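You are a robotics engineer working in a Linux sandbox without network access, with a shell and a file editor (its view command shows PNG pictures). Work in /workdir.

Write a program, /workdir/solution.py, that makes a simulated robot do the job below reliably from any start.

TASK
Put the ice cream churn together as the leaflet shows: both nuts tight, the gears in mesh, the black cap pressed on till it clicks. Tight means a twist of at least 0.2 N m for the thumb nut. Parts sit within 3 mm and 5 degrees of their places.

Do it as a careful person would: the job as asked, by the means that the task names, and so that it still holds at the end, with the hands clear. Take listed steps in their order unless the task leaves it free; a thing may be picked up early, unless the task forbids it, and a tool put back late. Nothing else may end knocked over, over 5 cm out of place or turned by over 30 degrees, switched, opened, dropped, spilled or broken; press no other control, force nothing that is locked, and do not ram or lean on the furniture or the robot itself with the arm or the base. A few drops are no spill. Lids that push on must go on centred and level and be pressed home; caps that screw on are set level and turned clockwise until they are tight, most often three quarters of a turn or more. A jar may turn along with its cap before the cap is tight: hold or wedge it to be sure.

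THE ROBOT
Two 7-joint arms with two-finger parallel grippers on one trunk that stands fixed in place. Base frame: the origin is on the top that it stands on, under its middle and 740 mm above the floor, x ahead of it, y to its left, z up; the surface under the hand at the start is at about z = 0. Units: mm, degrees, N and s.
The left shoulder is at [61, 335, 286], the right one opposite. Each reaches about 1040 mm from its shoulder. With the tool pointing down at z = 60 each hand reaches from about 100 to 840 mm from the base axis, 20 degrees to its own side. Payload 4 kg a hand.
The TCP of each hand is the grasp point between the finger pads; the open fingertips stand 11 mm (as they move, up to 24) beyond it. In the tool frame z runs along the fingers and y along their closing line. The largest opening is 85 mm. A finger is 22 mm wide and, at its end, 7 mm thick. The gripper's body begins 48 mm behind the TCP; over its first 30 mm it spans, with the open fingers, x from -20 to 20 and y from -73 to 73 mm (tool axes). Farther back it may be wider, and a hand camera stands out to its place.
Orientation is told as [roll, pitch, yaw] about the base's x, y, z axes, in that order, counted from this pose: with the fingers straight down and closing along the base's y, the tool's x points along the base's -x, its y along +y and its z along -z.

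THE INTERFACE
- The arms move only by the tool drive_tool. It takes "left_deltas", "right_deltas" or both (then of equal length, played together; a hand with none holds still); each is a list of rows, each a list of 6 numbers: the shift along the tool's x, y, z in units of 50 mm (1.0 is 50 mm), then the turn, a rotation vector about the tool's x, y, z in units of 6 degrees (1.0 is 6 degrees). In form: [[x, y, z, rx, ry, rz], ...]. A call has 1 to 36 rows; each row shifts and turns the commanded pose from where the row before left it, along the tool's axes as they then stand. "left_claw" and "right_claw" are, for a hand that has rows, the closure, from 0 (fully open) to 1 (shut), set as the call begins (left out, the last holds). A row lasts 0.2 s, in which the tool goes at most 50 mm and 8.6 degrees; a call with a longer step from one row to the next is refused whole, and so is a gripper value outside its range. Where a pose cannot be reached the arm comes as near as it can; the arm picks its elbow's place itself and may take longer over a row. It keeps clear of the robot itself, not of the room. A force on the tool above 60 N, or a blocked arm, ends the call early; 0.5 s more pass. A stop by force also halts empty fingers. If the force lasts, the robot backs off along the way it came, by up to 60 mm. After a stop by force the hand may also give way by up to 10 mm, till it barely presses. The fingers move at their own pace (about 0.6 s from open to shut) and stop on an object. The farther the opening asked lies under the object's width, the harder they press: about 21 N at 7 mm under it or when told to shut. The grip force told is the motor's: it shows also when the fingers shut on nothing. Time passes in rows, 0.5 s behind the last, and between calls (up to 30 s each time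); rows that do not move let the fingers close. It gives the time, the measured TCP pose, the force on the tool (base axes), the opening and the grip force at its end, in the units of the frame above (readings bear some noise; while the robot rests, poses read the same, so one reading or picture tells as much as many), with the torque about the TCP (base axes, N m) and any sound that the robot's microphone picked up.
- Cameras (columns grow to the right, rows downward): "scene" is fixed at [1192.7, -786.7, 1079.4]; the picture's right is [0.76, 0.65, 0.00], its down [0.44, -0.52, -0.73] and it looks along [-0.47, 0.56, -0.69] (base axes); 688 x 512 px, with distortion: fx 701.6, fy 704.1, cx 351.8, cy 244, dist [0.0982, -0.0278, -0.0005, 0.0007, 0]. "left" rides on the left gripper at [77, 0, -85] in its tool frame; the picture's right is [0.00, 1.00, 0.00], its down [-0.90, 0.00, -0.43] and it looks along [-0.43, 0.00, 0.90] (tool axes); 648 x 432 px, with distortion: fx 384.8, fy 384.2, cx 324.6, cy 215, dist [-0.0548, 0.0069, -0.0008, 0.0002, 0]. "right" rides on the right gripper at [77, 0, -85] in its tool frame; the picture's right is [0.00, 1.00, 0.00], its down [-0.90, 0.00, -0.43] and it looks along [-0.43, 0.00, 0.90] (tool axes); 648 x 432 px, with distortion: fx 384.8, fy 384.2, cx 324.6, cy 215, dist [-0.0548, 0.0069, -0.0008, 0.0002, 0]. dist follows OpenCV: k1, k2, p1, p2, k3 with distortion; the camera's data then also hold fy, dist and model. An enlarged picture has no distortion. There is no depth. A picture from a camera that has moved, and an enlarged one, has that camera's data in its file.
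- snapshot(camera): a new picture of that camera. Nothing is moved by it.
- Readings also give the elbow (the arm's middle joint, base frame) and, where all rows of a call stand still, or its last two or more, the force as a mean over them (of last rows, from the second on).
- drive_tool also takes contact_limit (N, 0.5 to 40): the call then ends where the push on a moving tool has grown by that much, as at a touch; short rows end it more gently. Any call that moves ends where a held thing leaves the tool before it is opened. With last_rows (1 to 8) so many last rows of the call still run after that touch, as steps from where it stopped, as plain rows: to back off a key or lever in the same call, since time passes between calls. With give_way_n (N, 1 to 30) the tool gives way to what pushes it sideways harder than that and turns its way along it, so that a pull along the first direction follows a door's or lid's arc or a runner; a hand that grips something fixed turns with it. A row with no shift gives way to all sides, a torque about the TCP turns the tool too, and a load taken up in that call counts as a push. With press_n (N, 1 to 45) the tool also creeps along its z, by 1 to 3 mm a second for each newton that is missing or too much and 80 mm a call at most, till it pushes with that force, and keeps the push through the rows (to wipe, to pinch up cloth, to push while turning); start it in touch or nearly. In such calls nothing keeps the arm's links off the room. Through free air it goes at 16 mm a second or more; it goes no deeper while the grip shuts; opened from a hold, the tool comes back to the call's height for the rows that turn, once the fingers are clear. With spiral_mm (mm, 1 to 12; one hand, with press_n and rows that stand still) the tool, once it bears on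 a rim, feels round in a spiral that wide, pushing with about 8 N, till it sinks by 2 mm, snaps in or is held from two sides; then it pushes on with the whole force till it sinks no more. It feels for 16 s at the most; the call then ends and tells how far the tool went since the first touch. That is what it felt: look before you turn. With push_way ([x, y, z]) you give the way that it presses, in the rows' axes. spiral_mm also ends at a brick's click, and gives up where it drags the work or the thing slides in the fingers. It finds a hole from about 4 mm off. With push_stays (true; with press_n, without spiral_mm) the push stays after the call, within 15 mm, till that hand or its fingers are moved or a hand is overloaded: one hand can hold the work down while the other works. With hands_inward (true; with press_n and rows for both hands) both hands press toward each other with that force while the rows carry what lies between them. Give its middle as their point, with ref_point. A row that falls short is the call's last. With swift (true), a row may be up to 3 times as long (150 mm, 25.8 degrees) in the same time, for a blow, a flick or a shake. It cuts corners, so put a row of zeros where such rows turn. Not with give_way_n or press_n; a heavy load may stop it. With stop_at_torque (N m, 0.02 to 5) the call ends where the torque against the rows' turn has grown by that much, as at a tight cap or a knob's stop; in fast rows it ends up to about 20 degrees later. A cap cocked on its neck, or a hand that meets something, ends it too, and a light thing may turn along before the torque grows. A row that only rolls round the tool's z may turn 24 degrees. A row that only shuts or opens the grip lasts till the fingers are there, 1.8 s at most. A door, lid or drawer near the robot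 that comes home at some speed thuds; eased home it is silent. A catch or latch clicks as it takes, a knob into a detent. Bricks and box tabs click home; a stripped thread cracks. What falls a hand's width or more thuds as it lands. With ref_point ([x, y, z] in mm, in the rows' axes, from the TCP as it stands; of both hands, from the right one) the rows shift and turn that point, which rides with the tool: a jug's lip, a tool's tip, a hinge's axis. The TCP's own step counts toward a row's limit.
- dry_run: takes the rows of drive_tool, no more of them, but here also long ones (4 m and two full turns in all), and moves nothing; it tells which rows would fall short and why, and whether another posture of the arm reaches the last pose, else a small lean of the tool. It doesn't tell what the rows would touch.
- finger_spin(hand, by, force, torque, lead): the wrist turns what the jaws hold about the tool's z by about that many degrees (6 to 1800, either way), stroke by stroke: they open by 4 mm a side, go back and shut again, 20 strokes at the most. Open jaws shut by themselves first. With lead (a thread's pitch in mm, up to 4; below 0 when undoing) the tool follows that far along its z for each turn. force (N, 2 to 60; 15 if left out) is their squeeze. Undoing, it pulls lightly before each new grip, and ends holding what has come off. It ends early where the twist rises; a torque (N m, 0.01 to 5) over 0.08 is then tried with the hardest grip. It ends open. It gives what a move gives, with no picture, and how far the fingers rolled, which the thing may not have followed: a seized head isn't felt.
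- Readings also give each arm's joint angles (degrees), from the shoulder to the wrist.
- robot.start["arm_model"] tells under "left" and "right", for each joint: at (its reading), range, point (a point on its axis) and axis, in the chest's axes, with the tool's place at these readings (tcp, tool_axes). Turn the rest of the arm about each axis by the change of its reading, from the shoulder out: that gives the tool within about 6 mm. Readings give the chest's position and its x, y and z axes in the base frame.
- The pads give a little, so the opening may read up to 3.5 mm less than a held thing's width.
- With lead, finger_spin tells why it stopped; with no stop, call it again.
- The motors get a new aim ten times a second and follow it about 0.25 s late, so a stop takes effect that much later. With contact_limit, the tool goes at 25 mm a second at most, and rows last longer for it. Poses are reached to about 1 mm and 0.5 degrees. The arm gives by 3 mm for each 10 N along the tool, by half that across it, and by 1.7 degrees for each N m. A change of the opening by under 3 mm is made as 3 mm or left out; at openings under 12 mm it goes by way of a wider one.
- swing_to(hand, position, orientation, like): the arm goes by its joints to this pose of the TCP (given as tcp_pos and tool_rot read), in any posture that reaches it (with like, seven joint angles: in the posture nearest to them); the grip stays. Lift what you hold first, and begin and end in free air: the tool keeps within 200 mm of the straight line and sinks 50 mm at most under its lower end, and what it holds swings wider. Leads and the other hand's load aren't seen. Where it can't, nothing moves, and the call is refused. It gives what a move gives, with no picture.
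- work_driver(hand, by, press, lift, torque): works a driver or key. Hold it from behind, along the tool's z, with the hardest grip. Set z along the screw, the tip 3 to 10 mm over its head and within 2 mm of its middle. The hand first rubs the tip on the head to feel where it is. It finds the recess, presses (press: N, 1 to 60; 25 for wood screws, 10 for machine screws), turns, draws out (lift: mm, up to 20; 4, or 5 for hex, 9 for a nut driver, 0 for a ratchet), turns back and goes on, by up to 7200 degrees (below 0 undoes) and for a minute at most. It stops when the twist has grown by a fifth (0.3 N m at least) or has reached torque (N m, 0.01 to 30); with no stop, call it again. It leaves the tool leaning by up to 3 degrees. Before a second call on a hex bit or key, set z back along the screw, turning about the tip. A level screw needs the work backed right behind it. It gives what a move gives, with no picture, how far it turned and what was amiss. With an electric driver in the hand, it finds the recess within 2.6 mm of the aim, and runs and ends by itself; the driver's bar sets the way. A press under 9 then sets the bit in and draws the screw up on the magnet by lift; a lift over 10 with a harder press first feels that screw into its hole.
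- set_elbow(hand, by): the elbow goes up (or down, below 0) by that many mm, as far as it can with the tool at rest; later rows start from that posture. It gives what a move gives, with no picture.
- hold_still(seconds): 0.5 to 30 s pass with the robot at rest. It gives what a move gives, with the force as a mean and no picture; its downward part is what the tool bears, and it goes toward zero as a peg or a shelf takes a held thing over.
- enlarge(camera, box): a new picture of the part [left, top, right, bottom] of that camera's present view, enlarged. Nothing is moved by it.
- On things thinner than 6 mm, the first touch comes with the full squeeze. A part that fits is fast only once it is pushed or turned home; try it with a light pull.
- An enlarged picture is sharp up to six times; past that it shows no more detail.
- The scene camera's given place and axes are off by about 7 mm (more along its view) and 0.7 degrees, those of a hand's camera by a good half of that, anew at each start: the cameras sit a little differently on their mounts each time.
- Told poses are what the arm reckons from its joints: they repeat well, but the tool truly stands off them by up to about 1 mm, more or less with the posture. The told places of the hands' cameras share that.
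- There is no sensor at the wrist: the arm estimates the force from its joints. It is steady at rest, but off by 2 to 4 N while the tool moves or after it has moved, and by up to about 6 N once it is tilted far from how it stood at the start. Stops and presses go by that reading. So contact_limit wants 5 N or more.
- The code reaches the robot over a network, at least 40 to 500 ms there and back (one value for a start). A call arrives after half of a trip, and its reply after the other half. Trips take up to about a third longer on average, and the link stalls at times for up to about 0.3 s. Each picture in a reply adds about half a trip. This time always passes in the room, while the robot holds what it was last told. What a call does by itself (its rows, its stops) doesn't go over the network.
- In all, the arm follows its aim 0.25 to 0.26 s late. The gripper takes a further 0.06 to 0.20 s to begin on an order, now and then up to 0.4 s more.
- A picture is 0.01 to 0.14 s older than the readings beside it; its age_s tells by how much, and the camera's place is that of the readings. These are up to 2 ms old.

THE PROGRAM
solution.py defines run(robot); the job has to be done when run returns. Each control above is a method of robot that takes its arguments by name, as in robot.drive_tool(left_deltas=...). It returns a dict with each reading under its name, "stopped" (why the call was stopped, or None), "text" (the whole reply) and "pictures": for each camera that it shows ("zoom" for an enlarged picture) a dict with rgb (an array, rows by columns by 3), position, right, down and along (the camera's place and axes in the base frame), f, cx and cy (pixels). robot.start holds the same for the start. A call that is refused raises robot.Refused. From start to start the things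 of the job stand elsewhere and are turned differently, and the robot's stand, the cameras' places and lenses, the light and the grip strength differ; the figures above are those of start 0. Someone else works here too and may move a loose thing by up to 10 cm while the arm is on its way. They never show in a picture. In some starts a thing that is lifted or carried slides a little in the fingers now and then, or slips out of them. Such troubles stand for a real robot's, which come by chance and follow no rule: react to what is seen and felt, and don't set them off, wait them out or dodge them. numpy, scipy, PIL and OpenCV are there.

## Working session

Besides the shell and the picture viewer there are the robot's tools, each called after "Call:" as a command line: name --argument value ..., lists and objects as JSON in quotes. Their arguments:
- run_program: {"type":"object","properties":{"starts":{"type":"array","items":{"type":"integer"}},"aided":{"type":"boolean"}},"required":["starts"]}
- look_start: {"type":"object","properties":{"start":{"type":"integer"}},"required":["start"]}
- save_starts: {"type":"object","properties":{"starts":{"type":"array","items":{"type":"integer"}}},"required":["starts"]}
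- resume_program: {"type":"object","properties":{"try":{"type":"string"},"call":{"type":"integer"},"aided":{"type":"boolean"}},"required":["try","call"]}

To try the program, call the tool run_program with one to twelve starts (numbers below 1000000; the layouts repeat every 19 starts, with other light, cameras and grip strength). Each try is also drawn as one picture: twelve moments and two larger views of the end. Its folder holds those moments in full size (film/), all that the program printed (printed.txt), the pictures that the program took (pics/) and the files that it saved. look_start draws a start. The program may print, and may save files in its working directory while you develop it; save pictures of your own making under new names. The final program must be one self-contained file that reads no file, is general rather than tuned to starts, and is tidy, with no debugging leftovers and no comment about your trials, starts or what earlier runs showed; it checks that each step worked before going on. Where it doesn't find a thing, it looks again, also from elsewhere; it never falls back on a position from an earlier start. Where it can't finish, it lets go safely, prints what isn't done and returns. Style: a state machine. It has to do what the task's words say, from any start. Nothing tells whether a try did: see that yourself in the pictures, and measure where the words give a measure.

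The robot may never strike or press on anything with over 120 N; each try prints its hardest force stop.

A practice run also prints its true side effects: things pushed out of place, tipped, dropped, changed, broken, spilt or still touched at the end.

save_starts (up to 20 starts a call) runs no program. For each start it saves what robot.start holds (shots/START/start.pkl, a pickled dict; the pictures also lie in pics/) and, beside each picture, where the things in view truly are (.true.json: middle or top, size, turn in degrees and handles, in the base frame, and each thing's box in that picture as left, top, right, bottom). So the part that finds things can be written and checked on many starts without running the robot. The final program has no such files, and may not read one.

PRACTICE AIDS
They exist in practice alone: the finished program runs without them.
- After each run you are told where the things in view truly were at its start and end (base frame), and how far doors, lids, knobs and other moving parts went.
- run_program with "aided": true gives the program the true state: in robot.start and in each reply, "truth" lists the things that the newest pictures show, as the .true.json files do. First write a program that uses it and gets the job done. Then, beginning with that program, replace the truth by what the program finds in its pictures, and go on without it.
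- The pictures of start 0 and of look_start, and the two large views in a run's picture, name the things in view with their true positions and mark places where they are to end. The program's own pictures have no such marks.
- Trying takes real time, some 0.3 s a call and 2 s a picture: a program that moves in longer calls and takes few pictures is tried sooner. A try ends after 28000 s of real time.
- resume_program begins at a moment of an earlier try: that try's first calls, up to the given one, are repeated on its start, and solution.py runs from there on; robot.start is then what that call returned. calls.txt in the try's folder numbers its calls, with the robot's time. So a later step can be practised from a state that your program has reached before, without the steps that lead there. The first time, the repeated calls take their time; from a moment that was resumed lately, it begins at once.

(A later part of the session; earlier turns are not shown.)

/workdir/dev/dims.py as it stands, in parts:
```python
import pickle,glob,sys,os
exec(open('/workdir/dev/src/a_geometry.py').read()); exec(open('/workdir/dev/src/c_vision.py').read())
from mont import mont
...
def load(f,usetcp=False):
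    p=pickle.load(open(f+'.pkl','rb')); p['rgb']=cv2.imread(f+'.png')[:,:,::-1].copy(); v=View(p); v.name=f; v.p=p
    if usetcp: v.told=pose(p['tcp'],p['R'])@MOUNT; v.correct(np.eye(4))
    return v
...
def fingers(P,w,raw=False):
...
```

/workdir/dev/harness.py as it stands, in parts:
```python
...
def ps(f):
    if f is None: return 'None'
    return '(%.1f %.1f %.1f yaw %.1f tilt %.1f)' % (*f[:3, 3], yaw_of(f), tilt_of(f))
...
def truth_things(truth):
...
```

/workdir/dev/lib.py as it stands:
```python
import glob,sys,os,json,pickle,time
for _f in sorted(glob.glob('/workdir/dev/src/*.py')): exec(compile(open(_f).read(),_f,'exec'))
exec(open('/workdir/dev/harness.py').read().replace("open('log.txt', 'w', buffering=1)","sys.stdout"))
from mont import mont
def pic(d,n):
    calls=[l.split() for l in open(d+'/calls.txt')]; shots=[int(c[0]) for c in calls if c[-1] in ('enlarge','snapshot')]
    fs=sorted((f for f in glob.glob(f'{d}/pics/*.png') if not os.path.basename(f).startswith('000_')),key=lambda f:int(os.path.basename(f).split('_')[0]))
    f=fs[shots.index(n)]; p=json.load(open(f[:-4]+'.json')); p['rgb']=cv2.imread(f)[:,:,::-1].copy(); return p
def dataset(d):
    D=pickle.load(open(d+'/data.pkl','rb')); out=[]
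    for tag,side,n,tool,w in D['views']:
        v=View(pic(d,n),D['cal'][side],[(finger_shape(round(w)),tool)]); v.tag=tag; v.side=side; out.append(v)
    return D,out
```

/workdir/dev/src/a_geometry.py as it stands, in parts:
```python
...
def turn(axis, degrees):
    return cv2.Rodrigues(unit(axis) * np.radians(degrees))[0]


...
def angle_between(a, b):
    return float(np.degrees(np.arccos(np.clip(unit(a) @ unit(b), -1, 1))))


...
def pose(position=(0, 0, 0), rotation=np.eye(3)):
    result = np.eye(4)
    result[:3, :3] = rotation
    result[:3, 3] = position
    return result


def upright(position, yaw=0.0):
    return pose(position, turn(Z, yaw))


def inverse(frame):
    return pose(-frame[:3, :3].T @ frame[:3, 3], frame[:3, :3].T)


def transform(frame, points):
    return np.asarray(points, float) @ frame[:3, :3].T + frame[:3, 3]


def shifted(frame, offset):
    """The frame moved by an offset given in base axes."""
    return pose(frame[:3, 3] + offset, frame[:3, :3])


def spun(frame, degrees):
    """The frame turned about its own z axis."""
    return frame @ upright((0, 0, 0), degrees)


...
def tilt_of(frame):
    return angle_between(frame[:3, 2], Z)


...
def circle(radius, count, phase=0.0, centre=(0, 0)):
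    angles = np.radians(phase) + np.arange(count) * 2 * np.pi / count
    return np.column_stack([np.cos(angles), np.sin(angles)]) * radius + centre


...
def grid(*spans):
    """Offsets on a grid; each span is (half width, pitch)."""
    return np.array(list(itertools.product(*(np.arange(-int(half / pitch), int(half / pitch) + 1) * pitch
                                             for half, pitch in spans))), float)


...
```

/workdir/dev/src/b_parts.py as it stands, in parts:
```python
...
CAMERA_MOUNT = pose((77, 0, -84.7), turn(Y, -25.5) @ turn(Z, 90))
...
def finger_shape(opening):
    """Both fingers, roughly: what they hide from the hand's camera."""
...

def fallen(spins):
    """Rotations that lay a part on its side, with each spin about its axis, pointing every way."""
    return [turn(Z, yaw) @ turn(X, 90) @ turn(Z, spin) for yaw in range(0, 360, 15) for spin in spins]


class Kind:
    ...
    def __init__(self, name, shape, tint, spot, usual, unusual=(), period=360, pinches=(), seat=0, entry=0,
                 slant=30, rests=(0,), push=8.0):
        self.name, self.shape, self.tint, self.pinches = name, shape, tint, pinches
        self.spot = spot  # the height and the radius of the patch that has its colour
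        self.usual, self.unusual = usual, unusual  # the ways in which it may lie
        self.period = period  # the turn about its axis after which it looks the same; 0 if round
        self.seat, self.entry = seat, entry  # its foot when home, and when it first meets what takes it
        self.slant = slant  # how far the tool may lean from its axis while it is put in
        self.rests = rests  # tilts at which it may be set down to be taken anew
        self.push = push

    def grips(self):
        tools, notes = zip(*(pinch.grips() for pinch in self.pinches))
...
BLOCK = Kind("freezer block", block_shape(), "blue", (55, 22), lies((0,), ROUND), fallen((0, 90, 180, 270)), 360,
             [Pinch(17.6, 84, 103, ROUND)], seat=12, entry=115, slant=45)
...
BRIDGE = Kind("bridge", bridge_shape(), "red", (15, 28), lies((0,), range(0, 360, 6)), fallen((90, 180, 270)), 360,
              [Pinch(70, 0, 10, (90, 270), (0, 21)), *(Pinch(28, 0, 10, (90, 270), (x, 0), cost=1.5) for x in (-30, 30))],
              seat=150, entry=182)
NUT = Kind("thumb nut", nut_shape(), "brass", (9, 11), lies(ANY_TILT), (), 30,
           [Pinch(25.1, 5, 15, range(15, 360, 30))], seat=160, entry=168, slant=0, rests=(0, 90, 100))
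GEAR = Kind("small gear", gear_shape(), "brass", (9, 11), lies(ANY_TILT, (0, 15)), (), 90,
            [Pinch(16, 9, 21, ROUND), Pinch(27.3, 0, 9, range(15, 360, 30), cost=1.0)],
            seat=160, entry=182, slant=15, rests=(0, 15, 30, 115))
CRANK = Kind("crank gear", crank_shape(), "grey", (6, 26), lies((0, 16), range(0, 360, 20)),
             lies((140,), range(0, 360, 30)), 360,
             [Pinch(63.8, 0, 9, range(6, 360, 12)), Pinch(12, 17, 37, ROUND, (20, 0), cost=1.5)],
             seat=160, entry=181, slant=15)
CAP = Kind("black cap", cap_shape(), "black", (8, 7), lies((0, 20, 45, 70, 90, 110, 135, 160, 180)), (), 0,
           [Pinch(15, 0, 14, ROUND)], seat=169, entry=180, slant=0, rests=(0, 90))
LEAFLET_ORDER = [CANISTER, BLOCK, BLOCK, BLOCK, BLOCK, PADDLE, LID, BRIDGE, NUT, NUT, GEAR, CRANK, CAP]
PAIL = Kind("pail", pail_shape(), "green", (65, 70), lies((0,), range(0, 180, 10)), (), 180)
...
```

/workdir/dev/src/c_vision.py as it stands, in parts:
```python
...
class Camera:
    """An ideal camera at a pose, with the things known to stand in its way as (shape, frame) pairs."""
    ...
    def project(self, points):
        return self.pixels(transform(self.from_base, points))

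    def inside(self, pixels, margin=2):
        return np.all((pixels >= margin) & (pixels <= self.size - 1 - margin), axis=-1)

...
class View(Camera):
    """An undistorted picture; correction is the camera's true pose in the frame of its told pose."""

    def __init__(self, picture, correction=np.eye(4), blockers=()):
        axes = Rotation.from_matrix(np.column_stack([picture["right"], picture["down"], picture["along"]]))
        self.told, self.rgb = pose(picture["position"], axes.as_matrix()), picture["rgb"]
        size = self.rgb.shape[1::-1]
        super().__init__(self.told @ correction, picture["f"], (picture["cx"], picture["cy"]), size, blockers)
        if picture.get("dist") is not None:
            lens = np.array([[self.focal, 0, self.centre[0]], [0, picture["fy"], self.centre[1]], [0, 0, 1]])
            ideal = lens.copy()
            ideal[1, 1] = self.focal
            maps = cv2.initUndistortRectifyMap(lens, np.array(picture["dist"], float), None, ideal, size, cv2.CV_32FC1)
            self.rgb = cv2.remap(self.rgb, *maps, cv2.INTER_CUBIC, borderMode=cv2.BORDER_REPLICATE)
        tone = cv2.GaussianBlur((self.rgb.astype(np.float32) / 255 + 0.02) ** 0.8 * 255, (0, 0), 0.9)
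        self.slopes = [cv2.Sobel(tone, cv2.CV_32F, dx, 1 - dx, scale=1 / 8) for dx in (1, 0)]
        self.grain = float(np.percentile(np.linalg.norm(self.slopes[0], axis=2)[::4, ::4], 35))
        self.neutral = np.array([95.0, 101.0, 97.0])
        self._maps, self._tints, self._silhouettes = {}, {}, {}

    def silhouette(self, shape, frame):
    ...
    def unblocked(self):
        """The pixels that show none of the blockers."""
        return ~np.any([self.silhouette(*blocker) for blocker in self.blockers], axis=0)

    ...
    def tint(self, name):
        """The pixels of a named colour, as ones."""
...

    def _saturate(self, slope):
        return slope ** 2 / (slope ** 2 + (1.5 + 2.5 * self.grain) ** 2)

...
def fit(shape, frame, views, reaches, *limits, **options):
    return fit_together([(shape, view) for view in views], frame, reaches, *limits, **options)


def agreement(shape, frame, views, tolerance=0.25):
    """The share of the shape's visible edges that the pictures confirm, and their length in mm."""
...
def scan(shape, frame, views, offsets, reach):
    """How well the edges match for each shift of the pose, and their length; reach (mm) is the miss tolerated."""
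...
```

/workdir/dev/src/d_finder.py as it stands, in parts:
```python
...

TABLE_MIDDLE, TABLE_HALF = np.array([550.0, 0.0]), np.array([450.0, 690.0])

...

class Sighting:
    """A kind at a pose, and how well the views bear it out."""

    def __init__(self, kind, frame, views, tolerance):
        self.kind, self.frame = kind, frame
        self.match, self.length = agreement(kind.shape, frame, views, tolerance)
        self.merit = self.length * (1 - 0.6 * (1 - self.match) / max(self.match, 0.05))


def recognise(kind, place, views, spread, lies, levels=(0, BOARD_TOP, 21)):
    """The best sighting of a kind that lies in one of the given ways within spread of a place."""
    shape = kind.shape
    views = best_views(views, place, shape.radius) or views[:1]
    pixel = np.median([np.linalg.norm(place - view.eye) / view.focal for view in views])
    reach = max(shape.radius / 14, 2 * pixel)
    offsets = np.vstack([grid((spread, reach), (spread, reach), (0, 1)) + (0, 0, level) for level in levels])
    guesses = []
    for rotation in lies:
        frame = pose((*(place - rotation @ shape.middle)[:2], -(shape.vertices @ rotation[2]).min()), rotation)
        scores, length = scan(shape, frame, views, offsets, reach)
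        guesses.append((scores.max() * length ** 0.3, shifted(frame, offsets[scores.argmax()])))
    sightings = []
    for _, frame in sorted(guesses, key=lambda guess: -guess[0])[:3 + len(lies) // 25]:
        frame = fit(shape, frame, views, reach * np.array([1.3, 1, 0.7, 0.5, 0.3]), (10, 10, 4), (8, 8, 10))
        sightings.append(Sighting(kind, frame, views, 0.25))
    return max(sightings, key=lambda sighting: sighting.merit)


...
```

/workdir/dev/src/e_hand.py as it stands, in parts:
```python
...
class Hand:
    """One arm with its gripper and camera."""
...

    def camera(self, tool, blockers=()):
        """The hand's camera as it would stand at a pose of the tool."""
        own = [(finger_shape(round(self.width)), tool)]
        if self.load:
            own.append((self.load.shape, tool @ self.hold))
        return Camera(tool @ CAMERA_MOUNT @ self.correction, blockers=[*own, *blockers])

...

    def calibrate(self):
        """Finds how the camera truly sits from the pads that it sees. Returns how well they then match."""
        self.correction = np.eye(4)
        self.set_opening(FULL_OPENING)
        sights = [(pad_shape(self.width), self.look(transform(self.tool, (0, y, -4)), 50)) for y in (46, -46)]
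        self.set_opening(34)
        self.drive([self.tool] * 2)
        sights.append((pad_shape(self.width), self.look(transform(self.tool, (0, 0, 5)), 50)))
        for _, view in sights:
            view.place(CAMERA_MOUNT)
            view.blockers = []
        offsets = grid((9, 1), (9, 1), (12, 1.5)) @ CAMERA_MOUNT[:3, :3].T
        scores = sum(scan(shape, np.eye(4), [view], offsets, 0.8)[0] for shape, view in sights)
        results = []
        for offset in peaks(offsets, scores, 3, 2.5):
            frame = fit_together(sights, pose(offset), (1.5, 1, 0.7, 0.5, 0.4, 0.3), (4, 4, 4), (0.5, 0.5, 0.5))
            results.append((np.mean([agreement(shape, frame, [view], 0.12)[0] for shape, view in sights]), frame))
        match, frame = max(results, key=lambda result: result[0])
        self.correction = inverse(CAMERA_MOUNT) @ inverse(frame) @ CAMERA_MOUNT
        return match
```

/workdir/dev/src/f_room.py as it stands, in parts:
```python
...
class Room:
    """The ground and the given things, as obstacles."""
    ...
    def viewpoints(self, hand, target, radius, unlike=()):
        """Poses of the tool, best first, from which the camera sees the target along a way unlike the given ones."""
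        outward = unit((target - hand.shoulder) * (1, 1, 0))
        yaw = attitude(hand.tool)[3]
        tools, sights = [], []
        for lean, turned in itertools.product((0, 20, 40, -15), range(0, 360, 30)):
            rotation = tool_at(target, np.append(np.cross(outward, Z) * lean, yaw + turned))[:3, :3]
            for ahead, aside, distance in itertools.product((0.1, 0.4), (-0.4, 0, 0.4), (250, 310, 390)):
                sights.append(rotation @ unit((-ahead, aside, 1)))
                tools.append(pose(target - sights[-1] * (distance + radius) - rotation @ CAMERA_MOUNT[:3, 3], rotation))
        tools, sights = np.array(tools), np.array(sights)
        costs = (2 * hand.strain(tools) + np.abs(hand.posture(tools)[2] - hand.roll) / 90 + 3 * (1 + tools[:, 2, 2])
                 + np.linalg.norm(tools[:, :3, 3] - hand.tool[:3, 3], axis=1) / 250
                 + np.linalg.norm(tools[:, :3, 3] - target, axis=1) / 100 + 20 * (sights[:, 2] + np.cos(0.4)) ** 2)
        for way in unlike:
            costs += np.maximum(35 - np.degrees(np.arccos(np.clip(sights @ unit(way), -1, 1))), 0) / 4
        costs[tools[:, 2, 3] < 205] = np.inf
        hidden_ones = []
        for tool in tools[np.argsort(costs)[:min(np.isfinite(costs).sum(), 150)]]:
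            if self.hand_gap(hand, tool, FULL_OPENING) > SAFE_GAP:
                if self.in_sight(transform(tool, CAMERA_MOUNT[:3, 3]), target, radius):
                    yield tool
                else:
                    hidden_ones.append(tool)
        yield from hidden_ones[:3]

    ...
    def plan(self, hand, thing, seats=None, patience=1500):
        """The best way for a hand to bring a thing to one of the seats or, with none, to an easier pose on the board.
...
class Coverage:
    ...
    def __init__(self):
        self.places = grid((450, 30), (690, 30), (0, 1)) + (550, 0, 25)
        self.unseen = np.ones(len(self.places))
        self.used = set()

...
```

View /tmp/a.png

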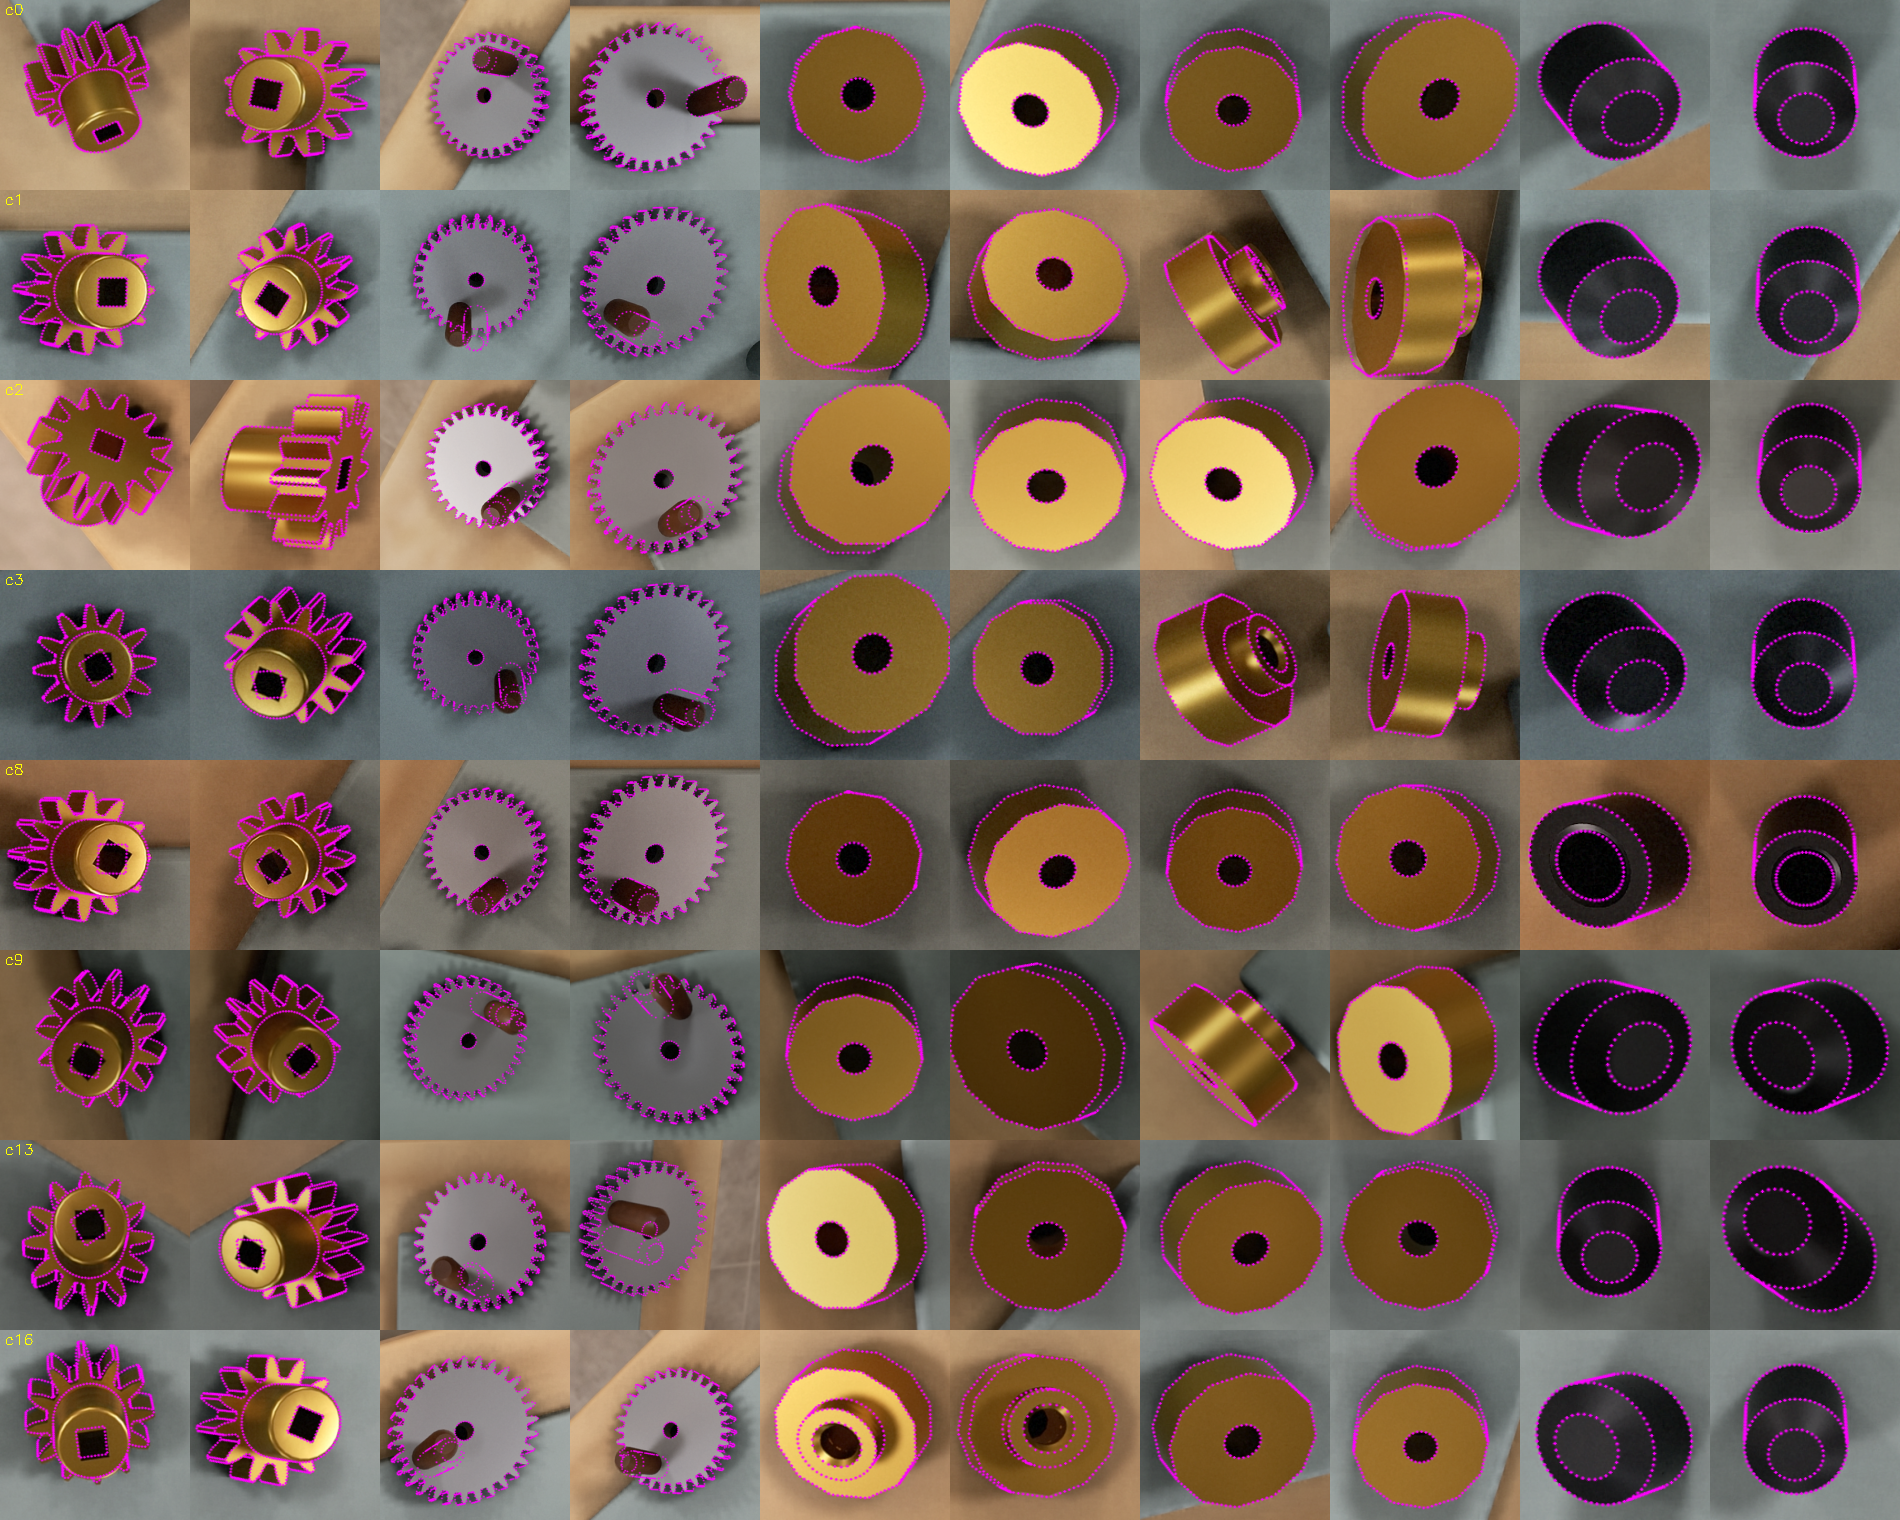

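```bash
cd /workdir/dev; python3 - <<'E'
p='src/b_parts.py'; s=open(p).read()
s=s.replace('''                 slant=30, rests=(0,), push=8.0):''','''                 slant=30, rests=(0,), push=8.0, twins=()):''')
s=s.replace('''        self.push = push
''','''        self.push = push
        self.twins = twins  # poses, in its own frame, in which it looks nearly the same
''')
s=s.replace('''def fallen(spins):''','''def spins_of(angles):
    return [upright((0, 0, 0), angle) for angle in angles]


def fallen(spins):''')
s=s.replace("slant=0, rests=(0, 90, 100))","slant=0, rests=(0, 90, 100),\n           twins=spins_of((10, 20)))")
s=s.replace("slant=15, rests=(0, 15, 30, 115))","slant=15, rests=(0, 15, 30, 115), twins=spins_of((30, 60)))")
s=s.replace("seat=160, entry=181, slant=15)","seat=160, entry=181, slant=15, twins=spins_of(range(12, 360, 12)))")
s=s.replace("slant=0, rests=(0, 90))","slant=0, rests=(0, 90),\n           twins=[pose((0, 0, z), turn(X, 180)) for z in (14, 17)])")
open(p,'w').write(s)

p='src/c_vision.py'; s=open(p).read()
s=s.replace('''    def __init__(self, picture, correction=np.eye(4), blockers=()):''','''    def __init__(self, picture, correction, opening):''')
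s=s.replace('''        super().__init__(self.told @ correction, picture["f"], (picture["cx"], picture["cy"]), size, blockers)
''','''        self.tool = self.told @ inverse(CAMERA_MOUNT)
        self.fingers = finger_shape(round(opening)), self.tool
        super().__init__(self.told @ correction, picture["f"], (picture["cx"], picture["cy"]), size, [self.fingers])
''')
s=s.replace('''    def _saturate(''','''    def brightness(self, points):
        columns, rows = np.clip(self.project(points), 0, self.size - 1).round().astype(int).T
        return float(self.rgb[rows, columns].mean())

    def _saturate(''')
open(p,'w').write(s)

p='src/d_finder.py'; s=open(p).read()
s=s.replace('''class Sighting:
    """A kind at a pose, and how well the views bear it out."""

    def __init__(self, kind, frame, views, tolerance):
        self.kind, self.frame = kind, frame
        self.match, self.length = agreement(kind.shape, frame, views, tolerance)
        self.merit = self.length * (1 - 0.6 * (1 - self.match) / max(self.match, 0.05))
''','''def bore_darkness(frame, view):
    """How much darker the cap's bore looks than the ring round it, if it faces the camera."""
    if angle_between(-frame[:3, 2], view.eye - frame[:3, 3]) > 70:
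        return 0.0
    bore, ring = (view.brightness(transform(frame, np.pad(np.vstack([circle(r, 40) for r in radii]), ((0, 0), (0, 1)))))
                  for radii in ((1, 2, 3), (5.6, 6.2, 6.8)))
    return float(np.clip(0.8 - bore / (ring + 1), -0.4, 0.4))


class Sighting:
    """A kind at a pose, and how well the views bear it out."""

    def __init__(self, kind, frame, views, tolerance=0.25):
        self.kind, self.frame = kind, frame
        self.match, self.length = agreement(kind.shape, frame, views, tolerance)
        self.merit = self.length * (1 - 0.6 * (1 - self.match) / max(self.match, 0.05))
        if kind is CAP:
            self.merit += 80 * sum(bore_darkness(frame, view) for view in views)


def likeliest(sightings):
    return max(sightings, key=lambda sighting: sighting.merit)


def reach_for(shape, place, views):
    """The coarsest miss, in mm, from which a fit still finds its way."""
    return max(min(shape.radius / 14, 5.0), 2 * np.median([np.linalg.norm(place - view.eye) / view.focal for view in views]))
''')
s=s.replace('''    pixel = np.median([np.linalg.norm(place - view.eye) / view.focal for view in views])
    reach = max(shape.radius / 14, 2 * pixel)
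''','''    reach = reach_for(shape, place, views)
''')
s=s.replace('''        sightings.append(Sighting(kind, frame, views, 0.25))
    return max(sightings, key=lambda sighting: sighting.merit)
''','''        sightings.append(Sighting(kind, frame, views))
    best = likeliest(sightings)
    twins = [fit(shape, best.frame @ twin, views, reach * np.array([1, 0.5, 0.3]), (3, 3, 3), (5, 5, 5)) for twin in kind.twins]
    return likeliest([best, *(Sighting(kind, frame, views) for frame in twins)])


def track(kind, frame, views, shift, swivel, spread=0.0):
    """A thing's pose anew, near the one known; shift and swivel tell how far off that may be."""
    reach = reach_for(kind.shape, transform(frame, kind.shape.middle), views)
    starts = [frame]
    if spread:
        offsets = grid((spread, reach / 2), (spread, reach / 2), (0, 1))
        starts.append(shifted(frame, offsets[scan(kind.shape, frame, views, offsets, reach)[0].argmax()]))
    reaches = np.geomspace(min(reach * 1.3, 3.0), 0.4, 5)
    return likeliest(Sighting(kind, fit(kind.shape, start, views, reaches, shift, swivel), views, 0.35) for start in starts)


def track_held(kind, hold, view):
    """The pose of a part in the fingers. It can slide along the pads and pivot between them."""
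    shape, axes = kind.shape, view.tool[:3, :3]

    def settled(frame):
        frame = fit(shape, frame, [view], (2, 1.5, 1, 0.7, 0.5, 0.4), (1.5, 0.5, 0.7), (0.7, 2, 3), axes=axes)
        return Sighting(kind, frame, [view], 0.35)

    best = settled(view.tool @ hold)
    if best.match < 0.5:
        offsets, guesses = grid((10, 1), (0, 1), (14, 1)) @ axes.T, []
        for pivot in range(-40, 41, 4):
            frame = view.tool @ pose((0, 0, 12), turn(Y, pivot)) @ pose((0, 0, -12)) @ hold
            scores = scan(shape, frame, [view], offsets, 1.2)[0]
            guesses.append((scores.max(), shifted(frame, offsets[scores.argmax()])))
        slid = likeliest(settled(frame) for _, frame in sorted(guesses, key=lambda guess: -guess[0])[:4])
        if slid.match > best.match + 0.08:
            best = slid
    return best


def is_gone(thing, view):
    """Whether a wide view plainly shows that a thing is no longer where it was."""
    outline = view.silhouette(thing.shape, thing.frame)
    visible = outline & view.unblocked()
    if not view.inside(view.project(thing.middle()), 25) or visible.sum() < 0.6 * outline.sum():
        return False
    if thing.shape.radius < SMALL:
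        return view.tint("dark" if thing.kind is CAP else thing.kind.tint)[visible].mean() < 0.1 and (
            agreement(thing.shape, thing.frame, [view], 1.5)[0] < 0.4)
    return track(thing.kind, thing.frame, [view], (2, 2, 1), (1, 1, 2)).match < 0.3
''')
s=s.replace('''TABLE_MIDDLE, TABLE_HALF =''','''SMALL = 52.0  # parts of less than this radius need a close look
TABLE_MIDDLE, TABLE_HALF =''')
open(p,'w').write(s)

p='src/e_hand.py'; s=open(p).read()
i=s.index('    def camera(self'); j=s.index('    def calibrate(')
s=s[:i]+'''    def camera(self, tool):
        """The hand's camera as it would stand at a pose of the tool."""
        return Camera(tool @ CAMERA_MOUNT @ self.correction)

    def look(self, target=None, span=None):
        """A picture: the whole view, or enlarged so that it shows span mm round the target."""
        if target is None:
            picture = self.robot.snapshot(camera=self.side)["pictures"][self.side]
        else:
            camera = self.camera(self.tool)
            half = np.clip(camera.focal * span / 2 / np.linalg.norm(target - camera.eye), 34, 216) * np.array([1.5, 1])
            middle = np.clip(camera.project(target), half, camera.size - half)
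            box = [int(round(n)) for n in (*(middle - half), *(middle + half))]
            picture = self.robot.enlarge(camera=self.side, box=box)["pictures"]["zoom"]
        view = View(picture, self.correction, self.width)
        self.tool = view.tool
        return view

'''+s[j:]
open(p,'w').write(s)
p='lib.py'; s=open(p).read()
s=s.replace("D['cal'][side],[(finger_shape(round(w)),tool)])","D['cal'][side],w)")
open(p,'w').write(s)
p='src/f_room.py'; s=open(p).read()
s=s.replace("costs[tools[:, 2, 3] < 205]","costs[tools[:, 2, 3] < 220]")
s=s.replace("self.places = grid((450, 30), (690, 30), (0, 1)) + (550, 0, 25)","self.places = grid((TABLE_HALF[0], 30), (TABLE_HALF[1], 30), (0, 1)) + (*TABLE_MIDDLE, 25)")
open(p,'w').write(s)
E
python3 -c "
from lib import *
for k in LEAFLET_ORDER: print(k.name,k.shape.radius)"
cat > p1.py <<'E'
from lib import *
class FakeRobot:
    def __init__(s,n): s.start=pickle.load(open(f'/workdir/shots/{n}/start.pkl','rb'))
def seats(kind,P,k=0):
    if kind is BLOCK: return np.array([spun(P,45+90*k)@pose((62,0,12))])
    if kind is BRIDGE: return np.array([P@pose((0,0,150))])
    xy={NUT:(88*(1-2*k),0),CRANK:(0,42.3),CAP:(0,42.3)}.get(kind,(0,0))
    return np.array([P@upright((*xy,kind.seat),y) for y in range(0,360,{GEAR:90,CRANK:12}.get(kind,15))])
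for s in map(int,sys.argv[1:]):
    R=FakeRobot(s); hands=[Hand(R,x) for x in ('left','right')]
    th=truth_things(json.load(open(f'/workdir/shots/{s}/pics/000_scene.true.json'))['things'])
    P=[t for t in th if t.kind is PAIL][0].frame; cnt={}
    for kind in LEAFLET_ORDER:
        c=[t for t in th if t.kind is kind and not t.home]
        if not c: continue
        t=c[0]; k=cnt[kind]=cnt.get(kind,-1)+1; S=seats(kind,P,k); out=[]
        room=Room([u for u in th if u is not t],P)
        for h in hands:
            t0=time.time(); r=room.plan(h,t,S)
            out.append(f'{h.side} '+('None' if r is None else '%.1f op%.0f lean%.0f'%(r[0],r[1].opening,angle_between((t.frame@r[1].grip)[:3,2],-Z)))+' %.1fs'%(time.time()-t0))
        if all('None' in o for o in out):
            for h in hands:
                t0=time.time(); r=room.plan(h,t)
                out.append(f'REST {h.side} '+('None' if r is None else '%.1f lean%.0f->%.0f goal %s'%(r[0],angle_between((t.frame@r[1].grip)[:3,2],-Z),angle_between((r[1].goal@r[1].grip)[:3,2],-Z),ps(r[1].goal)))+' %.1fs'%(time.time()-t0))
        print(s,kind.name,'t%.0f'%tilt_of(t.frame),' | '.join(out),flush=True)
        t.frame=S[0]; t.home=True
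E
export OMP_NUM_THREADS=1; (timeout 500 python3 p1.py 11 > /tmp/o1 2>&1 & timeout 500 python3 p1.py 16 > /tmp/o2 2>&1; wait); cat /tmp/o1 /tmp/o2
```

```text
canister 71.20568797504873
freezer block 72.06613620981464
freezer block 72.06613620981464
freezer block 72.06613620981464
freezer block 72.06613620981464
paddle 82.39520617123304
lid 44.477522413012174
bridge 108.87607634370372
thumb nut 15.008331019803634
thumb nut 15.008331019803634
small gear 17.508023874783813
crank gear 37.73993243237195
black cap 11.335784048754634
11 canister t0 left None 0.1s | right 0.1 op27 lean0 0.3s
11 freezer block t0 left 9.9 op40 lean15 4.5s | right 2.9 op40 lean0 4.7s
11 freezer block t0 left 6.7 op40 lean45 0.9s | right 3.2 op40 lean0 4.4s
11 freezer block t0 left 6.1 op40 lean0 4.7s | right 2.8 op40 lean0 5.0s
11 freezer block t0 left None 0.0s | right 2.9 op40 lean0 3.6s
11 paddle t0 left 0.3 op28 lean0 0.2s | right 1.5 op28 lean15 0.1s
11 lid t0 left None 0.0s | right 0.7 op48 lean0 0.5s
11 bridge t0 left 2.1 op85 lean0 0.3s | right 1.9 op85 lean0 0.5s
11 thumb nut t0 left 1.1 op47 lean0 0.2s | right 1.5 op47 lean0 0.2s
11 thumb nut t0 left 1.6 op47 lean0 0.2s | right 2.7 op47 lean0 0.2s
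11 small gear t0 left 1.3 op38 lean0 1.7s | right None 0.1s
11 crank gear t0 left 2.1 op34 lean0 0.5s | right None 0.1s
11 black cap t0 left 2.7 op37 lean0 1.3s | right 2.6 op37 lean0 1.2s
16 canister t0 left None 0.1s | right 0.1 op27 lean0 0.3s
16 freezer block t0 left 6.1 op40 lean15 4.2s | right 2.9 op40 lean0 4.5s
16 freezer block t0 left 5.2 op40 lean30 1.0s | right 3.2 op40 lean0 4.1s
16 freezer block t0 left 4.2 op40 lean0 5.2s | right 2.8 op40 lean0 5.2s
16 freezer block t0 left 4.1 op40 lean0 3.7s | right 2.7 op40 lean0 3.4s
16 paddle t0 left 0.2 op28 lean0 0.2s | right 2.3 op28 lean15 0.1s
16 lid t0 left None 0.0s | right 0.7 op48 lean0 0.5s
16 bridge t0 left 2.0 op85 lean0 0.3s | right 2.9 op85 lean0 1.0s
16 thumb nut t180 left None 0.0s | right None 0.0s | REST left 9.7 lean45->35 goal (591.9 327.9 26.5 yaw 17.7 tilt 100.0) 0.9s | REST right None 0.0s
16 thumb nut t0 left 1.8 op47 lean0 0.3s | right None 0.0s
16 small gear t0 left 1.3 op38 lean0 2.0s | right 5.2 op38 lean15 1.0s
16 crank gear t18 left 1.0 op85 lean9 0.1s | right None 0.1s
16 black cap t0 left 2.6 op37 lean0 1.9s | right None 0.0s
```

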